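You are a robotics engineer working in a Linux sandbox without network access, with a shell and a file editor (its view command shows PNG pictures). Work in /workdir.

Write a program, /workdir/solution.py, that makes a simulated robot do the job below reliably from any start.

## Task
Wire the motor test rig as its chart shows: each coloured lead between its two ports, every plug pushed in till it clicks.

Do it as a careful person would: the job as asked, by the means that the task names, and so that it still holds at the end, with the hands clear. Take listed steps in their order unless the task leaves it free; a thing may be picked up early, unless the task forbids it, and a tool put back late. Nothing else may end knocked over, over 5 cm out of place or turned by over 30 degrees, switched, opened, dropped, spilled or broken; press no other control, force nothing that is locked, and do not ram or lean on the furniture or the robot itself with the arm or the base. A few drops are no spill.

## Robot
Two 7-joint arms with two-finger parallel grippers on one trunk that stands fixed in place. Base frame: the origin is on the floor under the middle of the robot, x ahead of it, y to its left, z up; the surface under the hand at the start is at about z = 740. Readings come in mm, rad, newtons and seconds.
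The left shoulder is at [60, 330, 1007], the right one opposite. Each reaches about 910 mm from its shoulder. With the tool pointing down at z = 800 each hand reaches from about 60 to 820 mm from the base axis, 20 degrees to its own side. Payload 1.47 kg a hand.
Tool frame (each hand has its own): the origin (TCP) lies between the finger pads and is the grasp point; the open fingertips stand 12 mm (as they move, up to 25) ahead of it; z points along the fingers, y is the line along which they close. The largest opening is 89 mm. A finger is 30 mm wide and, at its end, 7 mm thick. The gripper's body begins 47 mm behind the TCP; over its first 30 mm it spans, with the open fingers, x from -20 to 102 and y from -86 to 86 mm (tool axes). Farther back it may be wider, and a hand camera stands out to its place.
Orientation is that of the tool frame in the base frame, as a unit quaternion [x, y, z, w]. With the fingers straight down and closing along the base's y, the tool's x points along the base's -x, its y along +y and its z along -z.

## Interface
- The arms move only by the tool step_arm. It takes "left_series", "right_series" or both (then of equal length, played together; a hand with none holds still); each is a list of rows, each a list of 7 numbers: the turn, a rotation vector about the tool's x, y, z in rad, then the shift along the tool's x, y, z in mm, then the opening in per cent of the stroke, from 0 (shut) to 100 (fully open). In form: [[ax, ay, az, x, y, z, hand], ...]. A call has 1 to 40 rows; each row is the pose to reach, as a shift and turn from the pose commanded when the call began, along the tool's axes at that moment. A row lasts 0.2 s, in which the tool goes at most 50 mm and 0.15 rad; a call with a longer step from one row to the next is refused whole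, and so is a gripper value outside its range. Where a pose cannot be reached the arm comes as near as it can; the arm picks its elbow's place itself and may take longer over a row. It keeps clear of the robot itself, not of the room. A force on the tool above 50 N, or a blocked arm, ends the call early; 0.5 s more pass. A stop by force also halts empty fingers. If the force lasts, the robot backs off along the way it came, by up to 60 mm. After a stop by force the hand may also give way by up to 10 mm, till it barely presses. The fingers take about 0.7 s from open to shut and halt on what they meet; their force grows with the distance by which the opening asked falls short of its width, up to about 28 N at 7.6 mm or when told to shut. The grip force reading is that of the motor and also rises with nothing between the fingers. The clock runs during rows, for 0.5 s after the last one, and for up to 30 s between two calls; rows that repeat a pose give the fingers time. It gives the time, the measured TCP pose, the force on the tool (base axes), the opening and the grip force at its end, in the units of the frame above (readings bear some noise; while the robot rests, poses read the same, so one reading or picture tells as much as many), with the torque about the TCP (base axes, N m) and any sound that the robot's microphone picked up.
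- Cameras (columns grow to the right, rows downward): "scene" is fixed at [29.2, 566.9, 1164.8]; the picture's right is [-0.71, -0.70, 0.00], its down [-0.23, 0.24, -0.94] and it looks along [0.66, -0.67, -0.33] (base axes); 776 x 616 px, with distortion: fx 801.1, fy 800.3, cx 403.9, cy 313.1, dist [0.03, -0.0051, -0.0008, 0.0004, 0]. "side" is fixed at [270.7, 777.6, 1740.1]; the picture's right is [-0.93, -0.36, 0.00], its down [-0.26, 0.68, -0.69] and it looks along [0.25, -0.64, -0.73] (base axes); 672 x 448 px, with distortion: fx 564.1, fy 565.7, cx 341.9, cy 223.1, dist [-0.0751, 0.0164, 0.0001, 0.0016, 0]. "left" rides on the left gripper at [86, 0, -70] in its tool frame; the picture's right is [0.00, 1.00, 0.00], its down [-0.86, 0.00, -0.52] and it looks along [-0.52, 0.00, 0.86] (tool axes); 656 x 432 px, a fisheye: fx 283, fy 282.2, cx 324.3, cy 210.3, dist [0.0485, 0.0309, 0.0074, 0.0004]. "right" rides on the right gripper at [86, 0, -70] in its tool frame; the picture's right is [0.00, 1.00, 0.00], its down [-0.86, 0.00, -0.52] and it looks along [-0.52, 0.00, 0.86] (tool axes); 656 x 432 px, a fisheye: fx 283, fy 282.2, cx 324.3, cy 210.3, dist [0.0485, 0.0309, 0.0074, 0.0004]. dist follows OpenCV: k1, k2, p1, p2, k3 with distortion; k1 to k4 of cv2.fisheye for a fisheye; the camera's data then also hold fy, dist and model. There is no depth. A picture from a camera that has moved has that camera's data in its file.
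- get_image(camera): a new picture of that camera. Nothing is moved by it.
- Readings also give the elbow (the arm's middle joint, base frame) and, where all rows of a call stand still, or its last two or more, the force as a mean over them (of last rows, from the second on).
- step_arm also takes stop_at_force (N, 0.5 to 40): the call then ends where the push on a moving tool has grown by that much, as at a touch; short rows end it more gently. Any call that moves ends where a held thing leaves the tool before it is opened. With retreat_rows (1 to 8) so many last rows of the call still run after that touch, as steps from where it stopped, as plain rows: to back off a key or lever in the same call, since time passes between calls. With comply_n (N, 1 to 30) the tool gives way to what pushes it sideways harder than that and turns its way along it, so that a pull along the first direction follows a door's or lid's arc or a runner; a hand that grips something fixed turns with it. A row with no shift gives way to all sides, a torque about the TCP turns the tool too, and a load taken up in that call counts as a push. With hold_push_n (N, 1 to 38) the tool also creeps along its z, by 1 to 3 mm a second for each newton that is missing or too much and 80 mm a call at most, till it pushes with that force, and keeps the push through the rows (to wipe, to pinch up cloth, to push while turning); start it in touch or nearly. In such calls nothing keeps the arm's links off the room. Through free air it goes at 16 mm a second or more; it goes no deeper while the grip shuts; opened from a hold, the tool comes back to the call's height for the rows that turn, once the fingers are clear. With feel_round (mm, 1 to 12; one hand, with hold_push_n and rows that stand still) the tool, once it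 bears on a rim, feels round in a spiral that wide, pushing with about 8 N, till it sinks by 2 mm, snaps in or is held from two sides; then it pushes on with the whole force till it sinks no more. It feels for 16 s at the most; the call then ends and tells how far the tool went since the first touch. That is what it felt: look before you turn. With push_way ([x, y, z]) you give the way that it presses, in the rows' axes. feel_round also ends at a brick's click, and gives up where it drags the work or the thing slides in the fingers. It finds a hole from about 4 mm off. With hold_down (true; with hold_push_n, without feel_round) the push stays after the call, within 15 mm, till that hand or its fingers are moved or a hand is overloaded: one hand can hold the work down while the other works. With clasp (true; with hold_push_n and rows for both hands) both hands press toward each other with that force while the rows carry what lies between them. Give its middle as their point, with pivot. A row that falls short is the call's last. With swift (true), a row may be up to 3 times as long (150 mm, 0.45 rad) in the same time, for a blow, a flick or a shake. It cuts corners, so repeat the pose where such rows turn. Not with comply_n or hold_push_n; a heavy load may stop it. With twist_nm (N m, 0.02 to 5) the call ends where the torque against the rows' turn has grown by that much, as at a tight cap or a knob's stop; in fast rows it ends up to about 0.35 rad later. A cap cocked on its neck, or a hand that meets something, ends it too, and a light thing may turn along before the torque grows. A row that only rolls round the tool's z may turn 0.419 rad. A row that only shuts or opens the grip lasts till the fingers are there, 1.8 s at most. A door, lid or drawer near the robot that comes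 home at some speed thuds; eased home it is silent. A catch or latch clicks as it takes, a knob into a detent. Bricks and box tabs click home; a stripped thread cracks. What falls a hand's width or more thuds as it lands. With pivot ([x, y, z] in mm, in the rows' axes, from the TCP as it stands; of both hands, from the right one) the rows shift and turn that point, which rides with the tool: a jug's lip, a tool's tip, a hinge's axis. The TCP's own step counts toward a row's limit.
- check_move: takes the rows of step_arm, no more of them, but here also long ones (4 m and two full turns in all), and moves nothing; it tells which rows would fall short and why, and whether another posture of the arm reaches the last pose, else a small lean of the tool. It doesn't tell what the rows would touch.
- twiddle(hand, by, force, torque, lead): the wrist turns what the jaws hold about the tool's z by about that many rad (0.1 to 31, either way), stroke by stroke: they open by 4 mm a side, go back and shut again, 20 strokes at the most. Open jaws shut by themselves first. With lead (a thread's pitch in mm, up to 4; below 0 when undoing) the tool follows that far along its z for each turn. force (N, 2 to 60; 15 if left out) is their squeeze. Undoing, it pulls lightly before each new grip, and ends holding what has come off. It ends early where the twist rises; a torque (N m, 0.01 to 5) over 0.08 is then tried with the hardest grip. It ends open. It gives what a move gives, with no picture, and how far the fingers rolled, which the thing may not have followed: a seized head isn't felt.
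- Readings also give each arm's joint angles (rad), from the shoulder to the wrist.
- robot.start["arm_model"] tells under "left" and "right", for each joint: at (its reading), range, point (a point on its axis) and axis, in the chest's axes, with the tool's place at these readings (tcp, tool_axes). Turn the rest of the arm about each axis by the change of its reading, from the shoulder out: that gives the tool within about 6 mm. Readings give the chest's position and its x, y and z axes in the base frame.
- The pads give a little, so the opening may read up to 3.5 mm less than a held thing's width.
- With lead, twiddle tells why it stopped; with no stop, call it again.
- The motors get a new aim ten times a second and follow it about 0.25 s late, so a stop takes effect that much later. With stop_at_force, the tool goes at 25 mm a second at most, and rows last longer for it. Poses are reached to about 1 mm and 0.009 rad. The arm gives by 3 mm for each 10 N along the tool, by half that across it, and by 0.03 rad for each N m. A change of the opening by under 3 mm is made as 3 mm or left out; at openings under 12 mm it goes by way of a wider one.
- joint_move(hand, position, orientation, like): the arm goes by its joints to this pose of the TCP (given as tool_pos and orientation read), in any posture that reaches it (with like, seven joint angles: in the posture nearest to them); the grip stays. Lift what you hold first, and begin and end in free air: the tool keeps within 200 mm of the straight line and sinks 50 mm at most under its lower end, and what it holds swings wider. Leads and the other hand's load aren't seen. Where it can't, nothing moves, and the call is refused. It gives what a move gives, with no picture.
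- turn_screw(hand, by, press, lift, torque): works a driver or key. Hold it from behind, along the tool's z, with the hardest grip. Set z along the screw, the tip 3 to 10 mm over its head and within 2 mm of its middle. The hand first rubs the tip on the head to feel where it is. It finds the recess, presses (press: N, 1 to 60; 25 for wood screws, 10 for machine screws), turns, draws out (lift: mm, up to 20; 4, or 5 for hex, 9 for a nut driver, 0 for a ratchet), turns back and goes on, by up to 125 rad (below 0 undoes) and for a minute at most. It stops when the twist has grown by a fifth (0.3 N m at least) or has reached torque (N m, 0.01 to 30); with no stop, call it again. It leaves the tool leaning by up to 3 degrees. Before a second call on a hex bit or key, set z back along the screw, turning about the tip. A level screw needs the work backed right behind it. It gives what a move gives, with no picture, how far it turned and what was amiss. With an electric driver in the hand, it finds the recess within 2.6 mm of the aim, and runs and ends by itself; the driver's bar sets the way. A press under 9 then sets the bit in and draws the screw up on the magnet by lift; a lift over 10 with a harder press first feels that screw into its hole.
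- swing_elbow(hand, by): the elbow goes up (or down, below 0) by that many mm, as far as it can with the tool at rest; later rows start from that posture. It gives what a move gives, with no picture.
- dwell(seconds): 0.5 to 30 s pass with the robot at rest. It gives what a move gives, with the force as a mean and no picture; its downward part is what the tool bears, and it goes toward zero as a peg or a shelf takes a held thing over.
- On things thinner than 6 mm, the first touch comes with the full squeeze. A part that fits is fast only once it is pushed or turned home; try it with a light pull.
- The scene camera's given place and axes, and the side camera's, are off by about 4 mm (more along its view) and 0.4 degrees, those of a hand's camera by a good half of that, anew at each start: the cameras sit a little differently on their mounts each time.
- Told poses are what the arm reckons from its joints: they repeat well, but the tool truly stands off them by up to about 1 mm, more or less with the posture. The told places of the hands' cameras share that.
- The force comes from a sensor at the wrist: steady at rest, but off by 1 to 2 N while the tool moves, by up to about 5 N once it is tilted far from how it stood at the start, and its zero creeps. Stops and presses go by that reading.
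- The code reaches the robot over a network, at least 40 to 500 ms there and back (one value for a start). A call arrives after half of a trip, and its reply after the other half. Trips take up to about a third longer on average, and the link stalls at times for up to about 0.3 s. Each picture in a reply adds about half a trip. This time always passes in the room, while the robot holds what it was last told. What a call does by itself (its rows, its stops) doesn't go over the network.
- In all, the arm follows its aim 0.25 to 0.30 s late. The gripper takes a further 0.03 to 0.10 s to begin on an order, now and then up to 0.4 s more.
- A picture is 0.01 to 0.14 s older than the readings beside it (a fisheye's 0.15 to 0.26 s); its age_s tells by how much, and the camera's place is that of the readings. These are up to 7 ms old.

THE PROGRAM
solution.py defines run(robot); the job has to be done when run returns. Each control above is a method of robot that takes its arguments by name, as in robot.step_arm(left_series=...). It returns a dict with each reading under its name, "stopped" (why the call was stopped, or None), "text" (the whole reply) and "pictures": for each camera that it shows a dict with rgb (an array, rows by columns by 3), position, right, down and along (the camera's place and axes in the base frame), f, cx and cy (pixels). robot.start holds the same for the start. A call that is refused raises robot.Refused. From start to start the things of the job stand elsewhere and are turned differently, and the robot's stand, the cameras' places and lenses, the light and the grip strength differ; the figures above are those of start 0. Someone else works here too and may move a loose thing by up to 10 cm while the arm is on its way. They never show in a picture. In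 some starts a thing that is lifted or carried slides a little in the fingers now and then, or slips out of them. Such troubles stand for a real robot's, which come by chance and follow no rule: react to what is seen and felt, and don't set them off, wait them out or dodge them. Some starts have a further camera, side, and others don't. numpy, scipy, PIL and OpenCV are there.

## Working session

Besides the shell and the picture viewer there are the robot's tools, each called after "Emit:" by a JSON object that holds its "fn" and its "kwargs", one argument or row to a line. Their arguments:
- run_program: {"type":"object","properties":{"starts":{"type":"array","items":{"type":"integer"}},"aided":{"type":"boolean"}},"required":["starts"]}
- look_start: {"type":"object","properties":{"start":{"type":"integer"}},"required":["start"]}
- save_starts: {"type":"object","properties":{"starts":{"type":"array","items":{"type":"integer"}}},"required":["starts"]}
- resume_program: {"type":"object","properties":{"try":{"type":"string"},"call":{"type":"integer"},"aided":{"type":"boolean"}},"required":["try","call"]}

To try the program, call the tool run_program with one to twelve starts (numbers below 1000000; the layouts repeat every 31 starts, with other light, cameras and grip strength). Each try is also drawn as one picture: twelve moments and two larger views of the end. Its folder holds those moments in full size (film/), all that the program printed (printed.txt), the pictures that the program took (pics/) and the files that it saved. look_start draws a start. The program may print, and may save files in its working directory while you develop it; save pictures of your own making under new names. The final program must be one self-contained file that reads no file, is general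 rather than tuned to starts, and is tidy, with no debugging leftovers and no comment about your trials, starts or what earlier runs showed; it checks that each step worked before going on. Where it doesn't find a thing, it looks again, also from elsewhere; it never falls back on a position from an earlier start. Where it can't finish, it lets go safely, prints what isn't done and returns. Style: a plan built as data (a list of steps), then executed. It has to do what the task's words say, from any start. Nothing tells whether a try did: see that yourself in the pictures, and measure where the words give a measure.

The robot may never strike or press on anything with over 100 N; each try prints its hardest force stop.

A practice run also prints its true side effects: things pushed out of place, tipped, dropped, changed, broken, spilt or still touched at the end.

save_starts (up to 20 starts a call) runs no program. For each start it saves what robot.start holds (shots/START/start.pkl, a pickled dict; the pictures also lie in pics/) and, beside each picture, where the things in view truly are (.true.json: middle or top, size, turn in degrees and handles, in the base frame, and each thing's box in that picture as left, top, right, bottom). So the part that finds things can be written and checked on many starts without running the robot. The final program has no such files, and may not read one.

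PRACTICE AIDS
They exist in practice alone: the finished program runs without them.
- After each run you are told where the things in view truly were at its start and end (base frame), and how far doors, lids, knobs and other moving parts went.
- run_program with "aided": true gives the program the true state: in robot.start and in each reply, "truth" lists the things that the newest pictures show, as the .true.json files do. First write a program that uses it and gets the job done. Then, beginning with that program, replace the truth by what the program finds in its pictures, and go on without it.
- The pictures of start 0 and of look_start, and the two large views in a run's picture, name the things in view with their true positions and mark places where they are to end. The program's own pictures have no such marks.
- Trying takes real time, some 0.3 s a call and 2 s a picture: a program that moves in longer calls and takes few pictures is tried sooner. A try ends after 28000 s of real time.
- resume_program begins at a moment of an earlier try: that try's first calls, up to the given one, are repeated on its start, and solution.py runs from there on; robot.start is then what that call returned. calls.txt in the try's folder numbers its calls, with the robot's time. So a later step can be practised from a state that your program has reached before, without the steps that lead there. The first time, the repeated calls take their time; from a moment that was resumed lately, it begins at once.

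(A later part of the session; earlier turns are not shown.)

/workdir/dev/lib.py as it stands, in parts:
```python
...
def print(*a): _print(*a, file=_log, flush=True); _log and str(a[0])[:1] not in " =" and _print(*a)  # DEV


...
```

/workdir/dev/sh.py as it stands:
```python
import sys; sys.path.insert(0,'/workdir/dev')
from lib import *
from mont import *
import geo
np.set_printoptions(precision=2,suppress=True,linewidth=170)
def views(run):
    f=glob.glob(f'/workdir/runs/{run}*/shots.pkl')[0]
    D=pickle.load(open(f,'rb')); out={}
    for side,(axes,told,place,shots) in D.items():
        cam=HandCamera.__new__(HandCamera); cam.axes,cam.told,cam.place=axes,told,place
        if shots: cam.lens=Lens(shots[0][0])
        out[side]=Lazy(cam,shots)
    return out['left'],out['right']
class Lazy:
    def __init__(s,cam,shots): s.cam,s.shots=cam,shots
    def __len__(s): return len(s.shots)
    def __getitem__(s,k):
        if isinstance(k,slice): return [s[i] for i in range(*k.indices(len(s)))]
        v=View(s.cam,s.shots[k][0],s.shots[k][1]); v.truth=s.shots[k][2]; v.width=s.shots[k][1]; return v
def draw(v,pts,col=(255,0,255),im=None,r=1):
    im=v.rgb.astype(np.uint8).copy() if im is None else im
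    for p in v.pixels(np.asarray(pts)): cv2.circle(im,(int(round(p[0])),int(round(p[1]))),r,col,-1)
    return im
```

Emit:
{"fn": "run_program", "kwargs": {
  "starts": [2,9,14,17,19,21,25,27],
  "aided": true
}}

```text
start 2: the program ran to its end; ended at 479 s after 378 calls; force stops 0; side effects: none; picture: runs/009_start2/film.png
truly, at the start (base frame, mm): yellow lead middle [517.0, 104.0, 743.0]; yellow plug middle [628.0, 99.0, 746.0], turned -107.0 degrees; yellow plug middle [612.0, 46.0, 746.0], turned -107.0 degrees; red lead middle [528.0, 222.0, 743.0]; red plug middle [635.0, 248.0, 746.0], turned -91.0 degrees; red plug middle [633.0, 192.0, 746.0], turned -91.0 degrees; black lead middle [452.0, -123.0, 744.0]; black plug middle [550.0, -74.0, 746.0], turned -80.0 degrees; black plug middle [563.0, -139.0, 746.0], turned -82.0 degrees; blue lead middle [468.0, -230.0, 743.0]; blue plug middle [578.0, -212.0, 746.0], turned -95.0 degrees; blue plug middle [573.0, -267.0, 746.0], turned -95.0 degrees; white lead middle [535.0, -70.0, 743.0]; white plug middle [638.0, -30.0, 746.0], turned -83.0 degrees; white plug middle [642.0, -87.0, 746.0], turned -82.0 degrees
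truly, at the end (base frame, mm): yellow lead middle [587.0, 165.0, 761.0]; yellow plug middle [693.0, 205.0, 778.0], turned -90.0 degrees; yellow plug middle [693.0, 138.0, 778.0], turned -90.0 degrees; red lead middle [495.0, 210.0, 743.0]; red plug middle [609.0, 243.0, 746.0], turned -82.0 degrees; red plug middle [592.0, 196.0, 746.0], turned -85.0 degrees; black lead middle [593.0, -31.0, 761.0]; black plug middle [691.0, 52.0, 778.0], turned -89.0 degrees; black plug middle [691.0, -111.0, 778.0], turned -90.0 degrees; blue lead middle [587.0, -180.0, 759.0]; blue plug middle [693.0, -155.0, 778.0], turned -90.0 degrees; blue plug middle [693.0, -212.0, 778.0], turned -90.0 degrees; white lead middle [600.0, -162.0, 765.0]; white plug middle [691.0, -52.0, 778.0], turned -90.0 degrees; white plug middle [691.0, -256.0, 778.0], turned -90.0 degrees; saddle middle [512.0, 415.0, 769.0], turned -90.0 degrees
wire red: the red lead is not in yet
wire red: the red lead is not in yet
wire red: the red lead is not in yet
Not done: the red lead, from speed controller POWER to supply MAIN.

start 9: the program ran to its end; ended at 889 s after 393 calls; force stops 0; side effects: none; picture: runs/009_start9/film.png
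truly, at the start (base frame, mm): yellow lead middle [540.0, 10.0, 743.0]; yellow plug middle [642.0, 54.0, 746.0], turned -81.0 degrees; yellow plug middle [651.0, -1.0, 746.0], turned -81.0 degrees; red lead middle [536.0, 126.0, 743.0]; red plug middle [621.0, 194.0, 746.0], turned -66.0 degrees; red plug middle [644.0, 143.0, 746.0], turned -66.0 degrees; black lead middle [510.0, -157.0, 744.0]; black plug middle [624.0, -155.0, 746.0], turned -95.0 degrees; black plug middle [606.0, -196.0, 746.0], turned -98.0 degrees; blue lead middle [563.0, -366.0, 743.0]; blue plug middle [665.0, -321.0, 746.0], turned -81.0 degrees; blue plug middle [674.0, -377.0, 746.0], turned -81.0 degrees; white lead middle [526.0, -103.0, 743.0]; white plug middle [618.0, -43.0, 746.0], turned -66.0 degrees; white plug middle [635.0, -93.0, 746.0], turned -71.0 degrees; saddle middle [512.0, 365.0, 769.0], turned -90.0 degrees
truly, at the end (base frame, mm): yellow lead middle [607.0, 74.0, 764.0]; yellow plug middle [693.0, 155.0, 778.0], turned -89.0 degrees; yellow plug middle [693.0, 88.0, 778.0], turned -90.0 degrees; red lead middle [596.0, 24.0, 763.0]; red plug middle [691.0, 45.0, 778.0], turned -90.0 degrees; red plug middle [691.0, -57.0, 778.0], turned -91.0 degrees; black lead middle [612.0, -118.0, 765.0]; black plug middle [691.0, 2.0, 778.0], turned -89.0 degrees; black plug middle [691.0, -161.0, 778.0], turned -90.0 degrees; blue lead middle [587.0, -231.0, 759.0]; blue plug middle [693.0, -205.0, 778.0], turned -90.0 degrees; blue plug middle [693.0, -262.0, 778.0], turned -90.0 degrees; white lead middle [606.0, -186.0, 765.0]; white plug middle [691.0, -102.0, 778.0], turned -90.0 degrees; white plug middle [691.0, -305.0, 778.0], turned -91.0 degrees; saddle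 middle [512.0, 365.0, 769.0], turned -90.0 degrees
All five leads are plugged in as the chart shows.

start 14: the program ran to its end; ended at 629 s after 313 calls; force stops 0; side effects: none; picture: runs/009_start14/film.png
truly, at the start (base frame, mm): yellow lead middle [528.0, 126.0, 744.0]; yellow plug middle [638.0, 116.0, 746.0], turned -109.0 degrees; yellow plug middle [621.0, 62.0, 746.0], turned -111.0 degrees; red lead middle [500.0, 192.0, 744.0]; red plug middle [613.0, 216.0, 746.0], turned -89.0 degrees; red plug middle [598.0, 164.0, 746.0], turned -88.0 degrees; black lead middle [515.0, -176.0, 745.0]; black plug middle [604.0, -114.0, 746.0], turned -68.0 degrees; black plug middle [625.0, -164.0, 747.0], turned -69.0 degrees; blue lead middle [520.0, -197.0, 744.0]; blue plug middle [624.0, -237.0, 746.0], turned -125.0 degrees; blue plug middle [592.0, -282.0, 746.0], turned -126.0 degrees; white lead middle [501.0, 3.0, 743.0]; white plug middle [610.0, 16.0, 746.0], turned -98.0 degrees; white plug middle [602.0, -40.0, 746.0], turned -98.0 degrees; saddle middle [512.0, 415.0, 769.0], turned -90.0 degrees
truly, at the end (base frame, mm): yellow lead middle [587.0, 168.0, 760.0]; yellow plug middle [693.0, 205.0, 778.0], turned -90.0 degrees; yellow plug middle [693.0, 138.0, 778.0], turned -90.0 degrees; red lead middle [588.0, 43.0, 761.0]; red plug middle [690.0, 95.0, 779.0], turned -89.0 degrees; red plug middle [691.0, -8.0, 778.0], turned -90.0 degrees; black lead middle [595.0, -43.0, 760.0]; black plug middle [691.0, 52.0, 778.0], turned -89.0 degrees; black plug middle [690.0, -111.0, 778.0], turned -90.0 degrees; blue lead middle [596.0, -151.0, 760.0]; blue plug middle [693.0, -155.0, 778.0], turned -90.0 degrees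; blue plug middle [693.0, -212.0, 778.0], turned -91.0 degrees; white lead middle [599.0, -150.0, 763.0]; white plug middle [691.0, -52.0, 778.0], turned -90.0 degrees; white plug middle [691.0, -256.0, 778.0], turned -91.0 degrees; saddle middle [512.0, 415.0, 769.0], turned -90.0 degrees
Trying again: the fingers met something beside the white plug at (657, 19, 746), yaw 62 m0.72
Trying again: the fingers met something beside the white plug at (657, 19, 746), yaw 62 m0.72
All five leads are plugged in as the chart shows.

start 17: the program ran to its end; ended at 596 s after 325 calls; force stops 0; side effects: none; picture: runs/009_start17/film.png
truly, at the start (base frame, mm): yellow lead middle [530.0, 130.0, 743.0]; yellow plug middle [638.0, 100.0, 746.0], turned -120.0 degrees; yellow plug middle [610.0, 51.0, 746.0], turned -120.0 degrees; red lead middle [552.0, 224.0, 743.0]; red plug middle [659.0, 249.0, 746.0], turned -92.0 degrees; red plug middle [657.0, 193.0, 746.0], turned -92.0 degrees; black lead middle [451.0, -38.0, 743.0]; black plug middle [560.0, -32.0, 746.0], turned -102.0 degrees; black plug middle [549.0, -87.0, 746.0], turned -102.0 degrees; blue lead middle [532.0, -293.0, 743.0]; blue plug middle [610.0, -212.0, 746.0], turned -59.0 degrees; blue plug middle [639.0, -260.0, 746.0], turned -59.0 degrees; white lead middle [550.0, -47.0, 744.0]; white plug middle [651.0, -17.0, 746.0], turned -81.0 degrees; white plug middle [660.0, -72.0, 746.0], turned -81.0 degrees
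truly, at the end (base frame, mm): yellow lead middle [587.0, 167.0, 760.0]; yellow plug middle [693.0, 205.0, 778.0], turned -90.0 degrees; yellow plug middle [693.0, 138.0, 778.0], turned -90.0 degrees; red lead middle [588.0, 46.0, 760.0]; red plug middle [690.0, 95.0, 779.0], turned -90.0 degrees; red plug middle [691.0, -8.0, 778.0], turned -91.0 degrees; black lead middle [592.0, -29.0, 764.0]; black plug middle [691.0, 52.0, 778.0], turned -89.0 degrees; black plug middle [691.0, -111.0, 778.0], turned -90.0 degrees; blue lead middle [587.0, -180.0, 759.0]; blue plug middle [693.0, -155.0, 778.0], turned -90.0 degrees; blue plug middle [693.0, -212.0, 778.0], turned -90.0 degrees; white lead middle [598.0, -151.0, 764.0]; white plug middle [690.0, -52.0, 778.0], turned -89.0 degrees; white plug middle [691.0, -256.0, 778.0], turned -90.0 degrees; saddle middle [512.0, 415.0, 769.0], turned -90.0 degrees
All five leads are plugged in as the chart shows.

start 19: the program ran to its end; ended at 836 s after 384 calls; force stops 0; side effects: none; picture: runs/009_start19/film.png
truly, at the start (base frame, mm): yellow lead middle [500.0, 79.0, 743.0]; yellow plug middle [611.0, 89.0, 746.0], turned -99.0 degrees; yellow plug middle [602.0, 34.0, 746.0], turned -99.0 degrees; red lead middle [552.0, 217.0, 743.0]; red plug middle [645.0, 275.0, 746.0], turned -73.0 degrees; red plug middle [662.0, 221.0, 746.0], turned -73.0 degrees; black lead middle [503.0, -113.0, 743.0]; black plug middle [610.0, -92.0, 746.0], turned -93.0 degrees; black plug middle [606.0, -147.0, 746.0], turned -87.0 degrees; blue lead middle [424.0, -183.0, 744.0]; blue plug middle [511.0, -104.0, 746.0], turned -63.0 degrees; blue plug middle [541.0, -195.0, 746.0], turned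 -79.0 degrees; white lead middle [538.0, -30.0, 743.0]; white plug middle [644.0, -2.0, 746.0], turned -90.0 degrees; white plug middle [644.0, -58.0, 746.0], turned -90.0 degrees
truly, at the end (base frame, mm): yellow lead middle [587.0, 159.0, 760.0]; yellow plug middle [691.0, 205.0, 778.0], turned -90.0 degrees; yellow plug middle [692.0, 138.0, 778.0], turned -90.0 degrees; red lead middle [587.0, 44.0, 760.0]; red plug middle [691.0, 95.0, 778.0], turned -90.0 degrees; red plug middle [689.0, -8.0, 777.0], turned -90.0 degrees; black lead middle [591.0, -33.0, 760.0]; black plug middle [689.0, 52.0, 778.0], turned -89.0 degrees; black plug middle [689.0, -111.0, 778.0], turned -90.0 degrees; blue lead middle [587.0, -187.0, 759.0]; blue plug middle [693.0, -155.0, 778.0], turned -90.0 degrees; blue plug middle [693.0, -212.0, 778.0], turned -90.0 degrees; white lead middle [598.0, -150.0, 766.0]; white plug middle [690.0, -51.0, 779.0], turned -91.0 degrees; white plug middle [690.0, -255.0, 778.0], turned -91.0 degrees; saddle middle [512.0, 415.0, 769.0], turned -90.0 degrees
Trying again: something is in the way of the red cord
All five leads are plugged in as the chart shows.

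start 21: the program ran to its end; ended at 931 s after 420 calls; force stops 0; side effects: none; picture: runs/009_start21/film.png
truly, at the start (base frame, mm): yellow lead middle [496.0, 110.0, 744.0]; yellow plug middle [611.0, 134.0, 746.0], turned -86.0 degrees; yellow plug middle [595.0, 81.0, 747.0], turned -85.0 degrees; red lead middle [540.0, 271.0, 743.0]; red plug middle [649.0, 279.0, 746.0], turned -101.0 degrees; red plug middle [639.0, 224.0, 746.0], turned -101.0 degrees; black lead middle [513.0, -151.0, 743.0]; black plug middle [613.0, -105.0, 746.0], turned -80.0 degrees; black plug middle [623.0, -160.0, 746.0], turned -80.0 degrees; blue lead middle [511.0, -261.0, 743.0]; blue plug middle [608.0, -204.0, 746.0], turned -74.0 degrees; blue plug middle [623.0, -258.0, 746.0], turned -74.0 degrees; white lead middle [529.0, 34.0, 744.0]; white plug middle [633.0, 3.0, 746.0], turned -118.0 degrees; white plug middle [610.0, -40.0, 746.0], turned -123.0 degrees; saddle middle [512.0, 415.0, 769.0], turned -90.0 degrees
truly, at the end (base frame, mm): yellow lead middle [588.0, 160.0, 759.0]; yellow plug middle [693.0, 205.0, 778.0], turned -89.0 degrees; yellow plug middle [693.0, 138.0, 778.0], turned -90.0 degrees; red lead middle [589.0, 47.0, 758.0]; red plug middle [691.0, 95.0, 778.0], turned -90.0 degrees; red plug middle [691.0, -8.0, 778.0], turned -90.0 degrees; black lead middle [593.0, -38.0, 760.0]; black plug middle [689.0, 52.0, 778.0], turned -89.0 degrees; black plug middle [691.0, -111.0, 778.0], turned -90.0 degrees; blue lead middle [587.0, -181.0, 759.0]; blue plug middle [693.0, -155.0, 778.0], turned -90.0 degrees; blue plug middle [693.0, -212.0, 778.0], turned -90.0 degrees; white lead middle [598.0, -153.0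, 768.0]; white plug middle [690.0, -52.0, 779.0], turned -89.0 degrees; white plug middle [691.0, -256.0, 778.0], turned -91.0 degrees; saddle middle [512.0, 415.0, 769.0], turned -90.0 degrees
Trying again: the fingers met something at the speed controller MOTOR port
All five leads are plugged in as the chart shows.

start 25: the program ran to its end; ended at 618 s after 295 calls; force stops 0; side effects: none; picture: runs/009_start25/film.png
truly, at the start (base frame, mm): yellow lead middle [523.0, 99.0, 743.0]; yellow plug middle [630.0, 132.0, 746.0], turned -88.0 degrees; yellow plug middle [632.0, 76.0, 746.0], turned -88.0 degrees; red lead middle [561.0, 256.0, 743.0]; red plug middle [668.0, 281.0, 746.0], turned -92.0 degrees; red plug middle [667.0, 225.0, 746.0], turned -92.0 degrees; black lead middle [456.0, -173.0, 743.0]; black plug middle [548.0, -114.0, 746.0], turned -72.0 degrees; black plug middle [565.0, -167.0, 746.0], turned -72.0 degrees; blue lead middle [569.0, -348.0, 743.0]; blue plug middle [649.0, -270.0, 746.0], turned -61.0 degrees; blue plug middle [676.0, -318.0, 746.0], turned -61.0 degrees; white lead middle [535.0, -64.0, 743.0]; white plug middle [615.0, 11.0, 746.0], turned -61.0 degrees; white plug middle [642.0, -38.0, 746.0], turned -61.0 degrees; saddle middle [512.0, 415.0, 769.0], turned -90.0 degrees
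truly, at the end (base frame, mm): yellow lead middle [587.0, 167.0, 760.0]; yellow plug middle [693.0, 205.0, 778.0], turned -90.0 degrees; yellow plug middle [693.0, 138.0, 778.0], turned -90.0 degrees; red lead middle [588.0, 43.0, 760.0]; red plug middle [691.0, 95.0, 778.0], turned -90.0 degrees; red plug middle [691.0, -8.0, 778.0], turned -90.0 degrees; black lead middle [593.0, -36.0, 760.0]; black plug middle [691.0, 52.0, 778.0], turned -90.0 degrees; black plug middle [691.0, -111.0, 778.0], turned -90.0 degrees; blue lead middle [587.0, -180.0, 759.0]; blue plug middle [693.0, -155.0, 778.0], turned -90.0 degrees; blue plug middle [693.0, -212.0, 778.0], turned -90.0 degrees; white lead middle [599.0, -149.0, 765.0]; white plug middle [691.0, -52.0, 778.0], turned -90.0 degrees; white plug middle [691.0, -256.0, 778.0], turned -90.0 degrees; saddle middle [512.0, 415.0, 769.0], turned -90.0 degrees
All five leads are plugged in as the chart shows.

start 27: the program ran to its end; ended at 514 s after 289 calls; force stops 0; side effects: none; picture: runs/009_start27/film.png
truly, at the start (base frame, mm): yellow lead middle [530.0, -6.0, 743.0]; yellow plug middle [621.0, 59.0, 746.0], turned -69.0 degrees; yellow plug middle [641.0, 6.0, 746.0], turned -69.0 degrees; red lead middle [550.0, 136.0, 743.0]; red plug middle [650.0, 182.0, 746.0], turned -81.0 degrees; red plug middle [659.0, 126.0, 746.0], turned -81.0 degrees; black lead middle [488.0, -122.0, 746.0]; black plug middle [595.0, -146.0, 747.0], turned -113.0 degrees; black plug middle [569.0, -195.0, 746.0], turned -117.0 degrees; blue lead middle [539.0, -326.0, 743.0]; blue plug middle [641.0, -281.0, 746.0], turned -81.0 degrees; blue plug middle [650.0, -337.0, 746.0], turned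 -81.0 degrees; white lead middle [519.0, -106.0, 743.0]; white plug middle [609.0, -40.0, 746.0], turned -69.0 degrees; white plug middle [627.0, -93.0, 746.0], turned -69.0 degrees
truly, at the end (base frame, mm): yellow lead middle [612.0, 70.0, 765.0]; yellow plug middle [693.0, 155.0, 778.0], turned -90.0 degrees; yellow plug middle [693.0, 88.0, 778.0], turned -90.0 degrees; red lead middle [595.0, 19.0, 762.0]; red plug middle [691.0, 45.0, 778.0], turned -90.0 degrees; red plug middle [691.0, -58.0, 778.0], turned -90.0 degrees; black lead middle [593.0, -79.0, 760.0]; black plug middle [691.0, 2.0, 778.0], turned -89.0 degrees; black plug middle [691.0, -160.0, 778.0], turned -91.0 degrees; blue lead middle [587.0, -230.0, 759.0]; blue plug middle [693.0, -205.0, 778.0], turned -90.0 degrees; blue plug middle [693.0, -262.0, 778.0], turned -90.0 degrees; white lead middle [598.0, -204.0, 764.0]; white plug middle [691.0, -102.0, 778.0], turned -90.0 degrees; white plug middle [691.0, -306.0, 778.0], turned -90.0 degrees; saddle middle [512.0, 365.0, 769.0], turned -90.0 degrees
All five leads are plugged in as the chart shows.
```

```bash
cd /workdir; grep -v "^    t" runs/009_start2/log.txt | cut -c1-200 | sed -n '/wire \[.red/,$p' | head -50
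```

```text
== wire ['red']
  see ['red plug at (635, 195, 746), yaw -1 m0.74 r10', 'red plug at (636, 251, 746), yaw -1 m0.72 r30'] unseen 0
  next red plug at (635, 195, 746), yaw -1 m0.74 r10 l17 port 4 
  tug at 120 open 22 move [ 40. -20.   0.] gap 27 to red plug at (595, 175, 746), yaw -1 m0.00
  see ['red plug at (611, 246, 746), yaw 8 m0.69 r30'] unseen 1
  next red plug at (611, 246, 746), yaw 8 m0.69 r30 l18 port 4 
  see ['red plug at (610, 245, 746), yaw 9 m0.76 r30', 'red plug at (593, 199, 746), yaw 6 m0.30 r30'] unseen 0
  next red plug at (593, 199, 746), yaw 6 m0.30 r30 l19 port 4 
  see ['red plug at (610, 246, 746), yaw 8 m0.73 r30'] unseen 0
  next red plug at (610, 246, 746), yaw 8 m0.73 r30 l20 port 2 
  see ['red plug at (610, 245, 746), yaw 9 m0.76 r30', 'red plug at (593, 199, 746), yaw 6 m0.29 r30'] unseen 0
  next red plug at (593, 199, 746), yaw 6 m0.29 r30 l21 port 4 
  see ['red plug at (611, 246, 746), yaw 8 m0.72 r30'] unseen 0
  next red plug at (611, 246, 746), yaw 8 m0.72 r30 l22 port 2 
  see ['red plug at (610, 245, 746), yaw 9 m0.76 r30', 'red plug at (593, 199, 746), yaw 7 m0.30 r30'] unseen 0
  next red plug at (593, 199, 746), yaw 7 m0.30 r30 l23 port 4 
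  see ['red plug at (611, 246, 746), yaw 8 m0.73 r30'] unseen 0
  next red plug at (611, 246, 746), yaw 8 m0.73 r30 l24 port 2 
  see ['red plug at (610, 245, 746), yaw 9 m0.76 r30', 'red plug at (593, 199, 746), yaw 7 m0.30 r30'] unseen 0
  next red plug at (593, 199, 746), yaw 7 m0.30 r30 l25 port 4 
  see ['red plug at (610, 246, 746), yaw 8 m0.73 r30'] unseen 0
  next red plug at (610, 246, 746), yaw 8 m0.73 r30 l26 port 2 
  see ['red plug at (610, 245, 746), yaw 9 m0.76 r30', 'red plug at (593, 199, 746), yaw 7 m0.29 r30'] unseen 0
  next red plug at (593, 199, 746), yaw 7 m0.29 r30 l27 port 4 
  see ['red plug at (611, 245, 746), yaw 9 m0.73 r30'] unseen 0
  next red plug at (611, 245, 746), yaw 9 m0.73 r30 l28 port 2 
  see ['red plug at (610, 245, 746), yaw 9 m0.76 r30', 'red plug at (593, 199, 746), yaw 6 m0.29 r30'] unseen 0
  next red plug at (593, 199, 746), yaw 6 m0.29 r30 l29 port 4 
  see ['red plug at (611, 246, 746), yaw 9 m0.73 r30'] unseen 0
  next red plug at (611, 246, 746), yaw 9 m0.73 r30 l30 port 2 
  see ['red plug at (610, 245, 746), yaw 9 m0.76 r30', 'red plug at (593, 199, 746), yaw 7 m0.29 r30'] unseen 0
  next red plug at (593, 199, 746), yaw 7 m0.29 r30 l31 port 4 
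  see ['red plug at (610, 246, 746), yaw 9 m0.72 r30'] unseen 0
  next red plug at (610, 246, 746), yaw 9 m0.72 r30 l32 port 2 
  see ['red plug at (610, 245, 746), yaw 9 m0.75 r30', 'red plug at (593, 199, 746), yaw 6 m0.30 r30'] unseen 0
  next red plug at (593, 199, 746), yaw 6 m0.30 r30 l33 port 4 
  see ['red plug at (611, 245, 746), yaw 8 m0.73 r30'] unseen 0
  next red plug at (611, 245, 746), yaw 8 m0.73 r30 l34 port 2 
  see ['red plug at (610, 245, 746), yaw 9 m0.76 r30', 'red plug at (593, 199, 746), yaw 6 m0.29 r30'] unseen 0
  next red plug at (593, 199, 746), yaw 6 m0.29 r30 l35 port 4 
  see ['red plug at (610, 245, 746), yaw 8 m0.72 r30'] unseen 0
  next red plug at (610, 245, 746), yaw 8 m0.72 r30 l36 port 2 
  see ['red plug at (610, 245, 746), yaw 9 m0.76 r30', 'red plug at (593, 199, 746), yaw 6 m0.29 r30'] unseen 0
  next red plug at (593, 199, 746), yaw 6 m0.29 r30 l37 port 4 
  see ['red plug at (610, 245, 746), yaw 8 m0.73 r30'] unseen 0
  next red plug at (610, 245, 746), yaw 8 m0.73 r30 l38 port 2 
  see ['red plug at (610, 245, 746), yaw 9 m0.76 r30', 'red plug at (593, 199, 746), yaw 6 m0.29 r30'] unseen 0
  next red plug at (593, 199, 746), yaw 6 m0.29 r30 l39 port 4 
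  see ['red plug at (610, 245, 746), yaw 8 m0.73 r30'] unseen 0
  next red plug at (610, 245, 746), yaw 8 m0.73 r30 l40 port 2 
```

```bash
cd /workdir; cat > dev/lg.sh <<'E'
#!/bin/bash
# compact log: only decisions and presses
f=$(ls -d /workdir/runs/$1*/log.txt | head -1)
grep -v "^  ink\|^  chart\|^  harm\|^  see\|^  holes" $f | awk '/^    t/{ if ($0 ~ /heard|first touch|leaves|left the|slip|force above|blocked/) {print substr($0,1,60) substr($0,index($0,"{"))}; next} {print}' | sed "s/'the \(left\|right\) tool went since the first touch'/went/" | cut -c1-170
E
chmod +x dev/lg.sh; dev/lg.sh 009_start19
```

```text
== find_rig []
== survey ['left']
== survey ['right']
== study []
  ('yellow', 'blue', 'black', 'white', 'red')
== wire ['yellow']
  next yellow plug at (613, 88, 746), yaw -9 m0.72 r30 l5 port 0 
    t76 l [686.7 205.5 799.5] y-0 w12.4 F[-0.3  0.6 -0.5] q[{went: [8.2, 0.1, 0.5], 'heard': 'snap'}
  press 30.0 4.0 entered 13.7 [-180.    -0.1 -172.3]
  port 0 yellow plug at (693, 204, 778), yaw -0 m0.76 gap 1.3 side -0.3
  next yellow plug at (607, 35, 746), yaw -46 m0.72 r30 l9 port 1 
    t112 l [686.6 138.5 799.8] y-0 w12.4 F[-1.   0.6  0.3] q{went: [9.3, 0.3, 0.9], 'heard': 'snap'}
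  press 30.0 4.0 entered 13.5 [-180.    -0.1 -172.1]
  port 1 yellow plug at (695, 137, 778), yaw 1 m0.73 gap 0.1 side -0.4
== wire ['blue']
  next blue plug at (542, -195, 746), yaw 12 m0.74 r30 r5 port 8 
    t150 r [ 686.7 -211.7  799.4] y0 w12.4 F[-0.5  0.2 -1.1]{went: [8.8, 0.0, 0.0], 'heard': 'snap'}
  press 30.0 4.0 entered 15.5 [-179.9    0.1 -172.1]
  port 8 blue plug at (693, -211, 778), yaw 1 m0.71 gap -0.7 side -0.9
  next blue plug at (518, -106, 746), yaw 69 m0.76 r30 r9 port 7 
    t189 r [ 685.4 -154.5  799.7] y0 w12.4 F[-0.9  0.2 -0.1]{went: [10.5, 0.1, -0.3], 'heard': 'snap'}
  press 30.0 4.0 entered 14.2 [-179.6    0.4 -172.3]
  port 7 blue plug at (693, -154, 778), yaw 1 m0.72 gap -0.8 side -0.9
== wire ['black']
  next black plug at (614, -93, 746), yaw -4 m0.44 r30 l13 port 3 
    t231 l [686.9  52.4 799.7] y-0 w12.4 F[-0.9  0.8  0. ] q{went: [6.3, 0.2, 0.1]}
  press 30.0 4.0 entered 9.3 [-180.    -0.2 -172.1]
    t249 l [687.   52.3 799.9] y-0 w12.4 F[-9.4  0.7  2.2] q{went: [0.0, 0.0, 0.1]}
  press 38.0 2.0 entered 9.4 [ 179.9   -0.5 -172.5]
  port 3 black plug at (695, 51, 778), yaw -1 m0.54 gap -0.7 side 0.2
  port 3 black plug at (695, 51, 778), yaw -1 m0.53 gap -0.4 side 0.2
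    t272 l [686.8  52.3 799.9] y-0 w12.4 F[-1.4  0.8  1.3] q{went: [1.0, 0.1, 0.7], 'heard': 'snap'}
  press 38.0 2.0 entered 9.2 [-180.    -0.2 -172.2]
  port 3 black plug at (695, 51, 778), yaw -0 m0.55 gap -0.7 side -0.0
  next black plug at (613, -144, 746), yaw -50 m0.77 r10 r13 port 6 
  tug at 16 open 22 move [30. 20.  0.] gap 28 to black plug at (610, -108, 746), yaw -50 m0.00
  next black plug at (612, -108, 746), yaw -53 m0.83 r30 r14 port 6 
    t348 r [ 681.7 -110.5  799.6] y0 w12.4 F[-15.1  -2.3  -1{went: [3.0, 0.0, -0.1]}
  press 30.0 4.0 entered 6.0 [-179.9    0.2 -171.3]
    t365 r [ 682.6 -110.8  799.4] y-0 w12.4 F[-7.1 -2.8 -4.3{went: [1.0, -0.4, -0.1]}
  press 38.0 2.0 entered 6.9 [ 180.    -0.9 -171.1]
  port 6 black plug at (692, -111, 778), yaw -0 m0.52 gap 0.9 side -0.2
  port 6 black plug at (692, -111, 778), yaw -1 m0.52 gap 1.0 side -0.2
    t401 r [ 683.6 -110.9  799.5] y-0 w12.4 F[-4.7 -0.1 -0.1{went: [1.8, -0.3, 0.0]}
  press 38.0 2.0 entered 7.9 [-179.9   -0.9 -170.5]
  port 6 black plug at (694, -111, 778), yaw -0 m0.53 gap -0.9 side -0.2
== wire ['white']
  next white plug at (646, -58, 746), yaw 1 m0.77 r30 r20 port 9 
    t447 r [ 686.6 -255.5  800. ] y0 w12.4 F[-1.7 -0.4  2. ]{went: [7.0, 0.0, -1.1], 'heard': 'snap'}
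  press 30.0 4.0 entered 10.8 [-179.9    0.5 -172.7]
  port 9 white plug at (693, -255, 778), yaw 1 m0.74 gap -0.3 side -0.8
  next white plug at (684, 10, 746), yaw 50 m0.73 r25 r25 port 5 unable
  tug at 48 open 22 move [50. 10.  0.] gap 40 to white plug at (644, -21, 746), yaw 50 m0.00
  next white plug at (646, -23, 746), yaw 49 m0.74 r30 r26 port 5 
    t531 r [681.1 -51.9 800.5] y0 w12.4 F[-3.3  9.2 -9. ] q[{went: [2.3, -0.6, 0.2]}
  press 30.0 4.0 entered 5.5 [-179.6    0.1 -171.3]
    t540 r [684.7 -49.4 798.8] y-1 w12.4 F[-1.  -0.5  1.5] q{went: [3.6, 2.5, -1.7], 'heard': 'snap'}
  press 38.0 2.0 entered 9.1 [ 178.5    4.7 -168.3]
  port 5 white plug at (693, -51, 778), yaw -1 m0.73 gap -0.7 side -1.3
== wire ['red']
  next red plug at (666, 221, 746), yaw 18 m0.76 r10 l19 port 4 unable
  tug at 168 open 22 move [ 30. -10.   0.] gap 26 to red plug at (639, 236, 746), yaw 18 m0.00
  next red plug at (666, 221, 746), yaw 18 m0.75 r10 l20 port 4 unable
  tug at 168 open 22 move [ 30. -10.   0.] gap 25 to red plug at (638, 236, 746), yaw 18 m0.00
  next red plug at (666, 220, 746), yaw 18 m0.75 r10 l21 port 4 unable
  tug at 168 open 22 move [ 30. -10.   0.] gap 25 to red plug at (638, 236, 746), yaw 18 m0.00
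  next red plug at (666, 220, 746), yaw 17 m0.75 r10 l22 port 4 unable
  tug at 16 open 13 move [20. 20.  0.] gap 24 to red plug at (641, 234, 746), yaw 17 m0.00
Trying again: something is in the way of the red cord
  next red plug at (666, 221, 746), yaw 18 m0.75 r11 l23 port 4 unable
  tug at 104 open 13 move [ 80. -30.   0.] gap 24 to red plug at (595, 173, 746), yaw 18 m0.00
  next red plug at (642, 206, 746), yaw 23 m0.66 r10 l24 port 4 
  tug at 144 open 22 move [ 50. -10.   0.] gap 27 to red plug at (591, 213, 746), yaw 23 m0.00
  next red plug at (596, 173, 746), yaw 11 m0.38 r10 l25 port 4 
  next red plug at (595, 174, 746), yaw 12 m0.64 r10 l26 port 4 
  tug at 104 open 22 move [80. 10.  0.] gap 30 to red plug at (520, 202, 746), yaw 12 m0.00
  next red plug at (519, 170, 746), yaw -8 m0.71 r10 l27 port 4 
  tug at 32 open 22 move [90.  0.  0.] gap 40 to red plug at (430, 183, 746), yaw -8 m0.00
  next red plug at (434, 167, 746), yaw -19 m0.75 r30 l28 port 4 
    t770 l [686.7  -7.4 799.4] y-0 w12.4 F[-1.1  0.6  0.5] q{went: [6.4, 0.4, 0.4], 'heard': 'snap'}
  press 30.0 4.0 entered 9.0 [ 179.7   -0.3 -172.1]
  port 4 red plug at (694, -8, 778), yaw 1 m0.74 gap 1.2 side -0.5
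  next red plug at (559, 233, 746), yaw 61 m0.74 r30 l33 port 2 
    t812 l [686.9  95.2 799.6] y-0 w12.4 F[-2.2  1.3  2.3] q{went: [8.9, 0.3, 0.1], 'heard': 'snap'}
  press 30.0 4.0 entered 9.3 [ 179.9   -0.5 -172.3]
  port 2 red plug at (695, 94, 778), yaw 1 m0.70 gap -0.3 side -0.2
== inspect []
  port 0 yellow plug at (693, 204, 778), yaw 1 m0.73 gap 1.2 side -0.4
  port 1 yellow plug at (694, 138, 778), yaw 0 m0.72 gap 0.7 side -0.8
  port 2 red plug at (695, 94, 778), yaw 1 m0.69 gap -0.5 side -0.1
  port 3 black plug at (696, 50, 778), yaw 0 m0.47 gap -1.0 side 0.7
  port 4 red plug at (694, -8, 778), yaw -0 m0.74 gap 0.9 side -0.5
  port 5 white plug at (693, -50, 778), yaw -2 m0.65 gap -0.6 side -1.6
  port 6 black plug at (693, -111, 778), yaw -1 m0.42 gap -0.5 side -0.4
  port 7 blue plug at (693, -154, 778), yaw 1 m0.71 gap -0.6 side -1.0
  port 8 blue plug at (693, -211, 778), yaw 0 m0.69 gap -0.5 side -1.0
  port 9 white plug at (693, -255, 778), yaw 0 m0.78 gap -0.5 side -1.4
== withdraw []
All five leads are plugged in as the chart shows.
```

```bash
cd /workdir; grep -h -B1 "^  press" runs/009_start19/log.txt | grep "^    t" | cut -c1-260; grep -n "hold_push" runs/009_start19/calls.txt | head -5 | cut -c1-400; sed -n 1,5p runs/009_start19/calls.txt | cut -c1-300
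```

```text
    t76 l [686.7 205.5 799.5] y-0 w12.4 F[-0.3  0.6 -0.5] q[-0.   0.2] gap999  it sank and bears again, or is held from two sides; the commanded pose is now the measure {'the left tool went since the first touch': [8.2, 0.1, 0.5], 'heard': 'snap'}
    t112 l [686.6 138.5 799.8] y-0 w12.4 F[-1.   0.6  0.3] q[-0.2  0.2] gap999  it sank and bears again, or is held from two sides; the commanded pose is now the measure {'the left tool went since the first touch': [9.3, 0.3, 0.9], 'heard': 'snap'}
    t150 r [ 686.7 -211.7  799.4] y0 w12.4 F[-0.5  0.2 -1.1] q[-0.   0.2] gap79  it sank and bears again, or is held from two sides; the commanded pose is now the measure {'the right tool went since the first touch': [8.8, 0.0, 0.0], 'heard': 'snap'}
    t189 r [ 685.4 -154.5  799.7] y0 w12.4 F[-0.9  0.2 -0.1] q[-0.2  0.2] gap128  it sank and bears again, or is held from two sides; the commanded pose is now the measure {'the right tool went since the first touch': [10.5, 0.1, -0.3], 'heard': 'snap'}
    t231 l [686.9  52.4 799.7] y-0 w12.4 F[-0.9  0.8  0. ] q[-0.   0.5] gap999  it sank and bears again, or is held from two sides; the commanded pose is now the measure {'the left tool went since the first touch': [6.3, 0.2, 0.1]}
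    t249 l [687.   52.3 799.9] y-0 w12.4 F[-9.4  0.7  2.2] q[-0.   0.5] gap999  {'the left tool went since the first touch': [0.0, 0.0, 0.1]}
    t272 l [686.8  52.3 799.9] y-0 w12.4 F[-1.4  0.8  1.3] q[0.  0.5] gap999  it sank and bears again, or is held from two sides; the commanded pose is now the measure {'the left tool went since the first touch': [1.0, 0.1, 0.7], 'heard': 'snap'}
    t348 r [ 681.7 -110.5  799.6] y0 w12.4 F[-15.1  -2.3  -1.7] q[0.2 0.5] gap96  {'the right tool went since the first touch': [3.0, 0.0, -0.1]}
    t365 r [ 682.6 -110.8  799.4] y-0 w12.4 F[-7.1 -2.8 -4.3] q[0.2 0.5] gap95  {'the right tool went since the first touch': [1.0, -0.4, -0.1]}
    t401 r [ 683.6 -110.9  799.5] y-0 w12.4 F[-4.7 -0.1 -0.1] q[0.  0.4] gap109  {'the right tool went since the first touch': [1.8, -0.3, 0.0]}
    t447 r [ 686.6 -255.5  800. ] y0 w12.4 F[-1.7 -0.4  2. ] q[-0.   0.1] gap60  it sank and bears again, or is held from two sides; the commanded pose is now the measure {'the right tool went since the first touch': [7.0, 0.0, -1.1], 'heard': 'snap'}
    t531 r [681.1 -51.9 800.5] y0 w12.4 F[-3.3  9.2 -9. ] q[-0.2  0.4] gap165  {'the right tool went since the first touch': [2.3, -0.6, 0.2]}
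    t540 r [684.7 -49.4 798.8] y-1 w12.4 F[-1.  -0.5  1.5] q[-0.3  0.5] gap181  it sank and bears again, or is held from two sides; the commanded pose is now the measure {'the right tool went since the first touch': [3.6, 2.5, -1.7], 'heard': 'snap'}
    t770 l [686.7  -7.4 799.4] y-0 w12.4 F[-1.1  0.6  0.5] q[0.  0.6] gap999  it sank and bears again, or is held from two sides; the commanded pose is now the measure {'the left tool went since the first touch': [6.4, 0.4, 0.4], 'heard': 'snap'}
    t812 l [686.9  95.2 799.6] y-0 w12.4 F[-2.2  1.3  2.3] q[0.2 0.5] gap999  it sank and bears again, or is held from two sides; the commanded pose is now the measure {'the left tool went since the first touch': [8.9, 0.3, 0.1], 'heard': 'snap'}
1 5.0 s joint_move
2 7.4 s joint_move
3 8.2 s get_image
4 12.3 s joint_move
5 13.0 s get_image
```

```bash
cd /workdir/dev; cat > tr.py <<'E'
# tr.py RUN : the true places of standing plugs in each shot
from sh import *
import sys
L,R=views(sys.argv[1])
for S,n in ((L,'l'),(R,'r')):
    last={}
    for k,(p,w,T) in enumerate(S.shots):
        if isinstance(T,dict): T=T['things']
        out=[]
        for t in T or []:
            if t['name'].endswith(' plug') and t['centre'][2]>770 and t['centre'][0]>675:
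                key=(t['name'][:2],round(t['centre'][1]/12))
                val=tuple(t['centre'])
                if key not in last or np.abs(np.subtract(val,last[key])).max()>0.15:
                    out.append('%s %s y%.1f t%.1f'%(t['name'][:3],t['centre'],t['yaw'],t['tilt'])); last[key]=val
        if out: print(n+str(k),w,out)
E
python tr.py 009_start19; python tr.py 009_start21
```

```text
l8 88.8 ['yel [691.0, 205.0, 778.0] y-90.0 t90.0']
l12 88.8 ['yel [692.0, 138.0, 778.0] y-90.0 t89.0']
l13 88.8 ['blu [693.0, -155.0, 778.0] y-90.0 t89.0', 'blu [693.0, -212.0, 778.0] y-90.0 t91.0']
l16 88.8 ['bla [689.0, 52.0, 778.0] y-90.0 t90.0']
l19 88.8 ['bla [689.0, -111.0, 778.0] y-90.0 t89.0', 'whi [690.0, -51.0, 779.0] y-91.0 t87.0', 'whi [690.0, -255.0, 778.0] y-91.0 t90.0']
l31 88.8 ['red [689.0, -8.0, 777.0] y-90.0 t92.0']
l36 88.8 ['red [691.0, 95.0, 778.0] y-90.0 t90.0']
r5 88.8 ['yel [691.0, 205.0, 778.0] y-90.0 t90.0', 'yel [692.0, 138.0, 778.0] y-90.0 t89.0']
r8 88.8 ['blu [693.0, -212.0, 778.0] y-90.0 t91.0']
r12 88.8 ['blu [693.0, -155.0, 778.0] y-90.0 t89.0']
r13 88.8 ['bla [689.0, 52.0, 778.0] y-90.0 t89.0']
r17 88.8 ['bla [687.0, -111.0, 779.0] y-90.0 t89.0']
r19 88.8 ['bla [689.0, -111.0, 779.0] y-90.0 t88.0']
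r23 88.8 ['bla [689.0, -111.0, 778.0] y-90.0 t89.0', 'whi [690.0, -256.0, 778.0] y-90.0 t88.0']
r29 88.8 ['whi [690.0, -51.0, 779.0] y-91.0 t87.0', 'whi [690.0, -255.0, 778.0] y-91.0 t90.0']
r30 88.8 ['red [691.0, 95.0, 778.0] y-90.0 t90.0', 'red [689.0, -8.0, 777.0] y-90.0 t92.0']
l8 88.8 ['yel [690.0, 205.0, 778.0] y-90.0 t91.0']
l10 88.8 ['yel [691.0, 205.0, 778.0] y-89.0 t91.0']
l12 88.8 ['yel [693.0, 205.0, 778.0] y-91.0 t90.0']
l16 88.8 ['yel [687.0, 138.0, 778.0] y-90.0 t89.0']
l18 88.8 ['yel [688.0, 138.0, 779.0] y-90.0 t89.0']
l20 88.8 ['yel [689.0, 138.0, 779.0] y-90.0 t89.0']
l22 88.8 ['yel [689.0, 139.0, 779.0] y-91.0 t89.0']
l24 88.8 ['yel [689.0, 138.0, 778.0] y-90.0 t89.0']
l26 88.8 ['yel [693.0, 138.0, 778.0] y-91.0 t89.0']
l30 88.8 ['bla [688.0, 52.0, 778.0] y-90.0 t90.0']
l33 88.8 ['bla [689.0, 52.0, 778.0] y-90.0 t89.0']
l34 88.8 ['bla [691.0, -111.0, 778.0] y-89.0 t89.0', 'blu [693.0, -155.0, 778.0] y-90.0 t90.0', 'blu [693.0, -212.0, 778.0] y-90.0 t90.0', 'whi [690.0, -52.0, 779.0] y-89.0 t87.0', 'whi [691.0, -256.0, 778.0] y-91.0 t90.0']
l37 88.8 ['red [688.0, -8.0, 778.0] y-90.0 t91.0']
l38 88.8 ['red [691.0, -8.0, 778.0] y-90.0 t90.0']
l41 88.8 ['red [691.0, 95.0, 778.0] y-90.0 t90.0']
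r5 88.8 ['yel [693.0, 205.0, 778.0] y-90.0 t90.0', 'yel [693.0, 138.0, 778.0] y-91.0 t89.0', 'bla [689.0, 52.0, 778.0] y-90.0 t89.0']
r8 88.8 ['bla [691.0, -111.0, 778.0] y-90.0 t89.0']
r12 88.8 ['blu [691.0, -155.0, 778.0] y-90.0 t91.0']
r14 88.8 ['blu [693.0, -155.0, 778.0] y-90.0 t90.0']
r18 88.8 ['blu [691.0, -212.0, 778.0] y-90.0 t91.0']
r20 88.8 ['blu [693.0, -212.0, 778.0] y-90.0 t90.0']
r24 88.8 ['whi [691.0, -256.0, 778.0] y-90.0 t89.0']
r26 88.8 ['bla [691.0, -111.0, 779.0] y-89.0 t88.0']
r28 12.5 ['bla [691.0, -111.0, 778.0] y-89.0 t89.0']
r29 88.8 ['whi [683.0, -57.0, 772.0] y-80.0 t104.0']
r36 88.8 ['whi [690.0, -52.0, 779.0] y-89.0 t87.0']
r37 88.8 ['red [688.0, -8.0, 778.0] y-90.0 t91.0']
r38 88.8 ['red [691.0, -8.0, 778.0] y-90.0 t90.0']
r39 88.8 ['red [691.0, 95.0, 778.0] y-90.0 t90.0']
```

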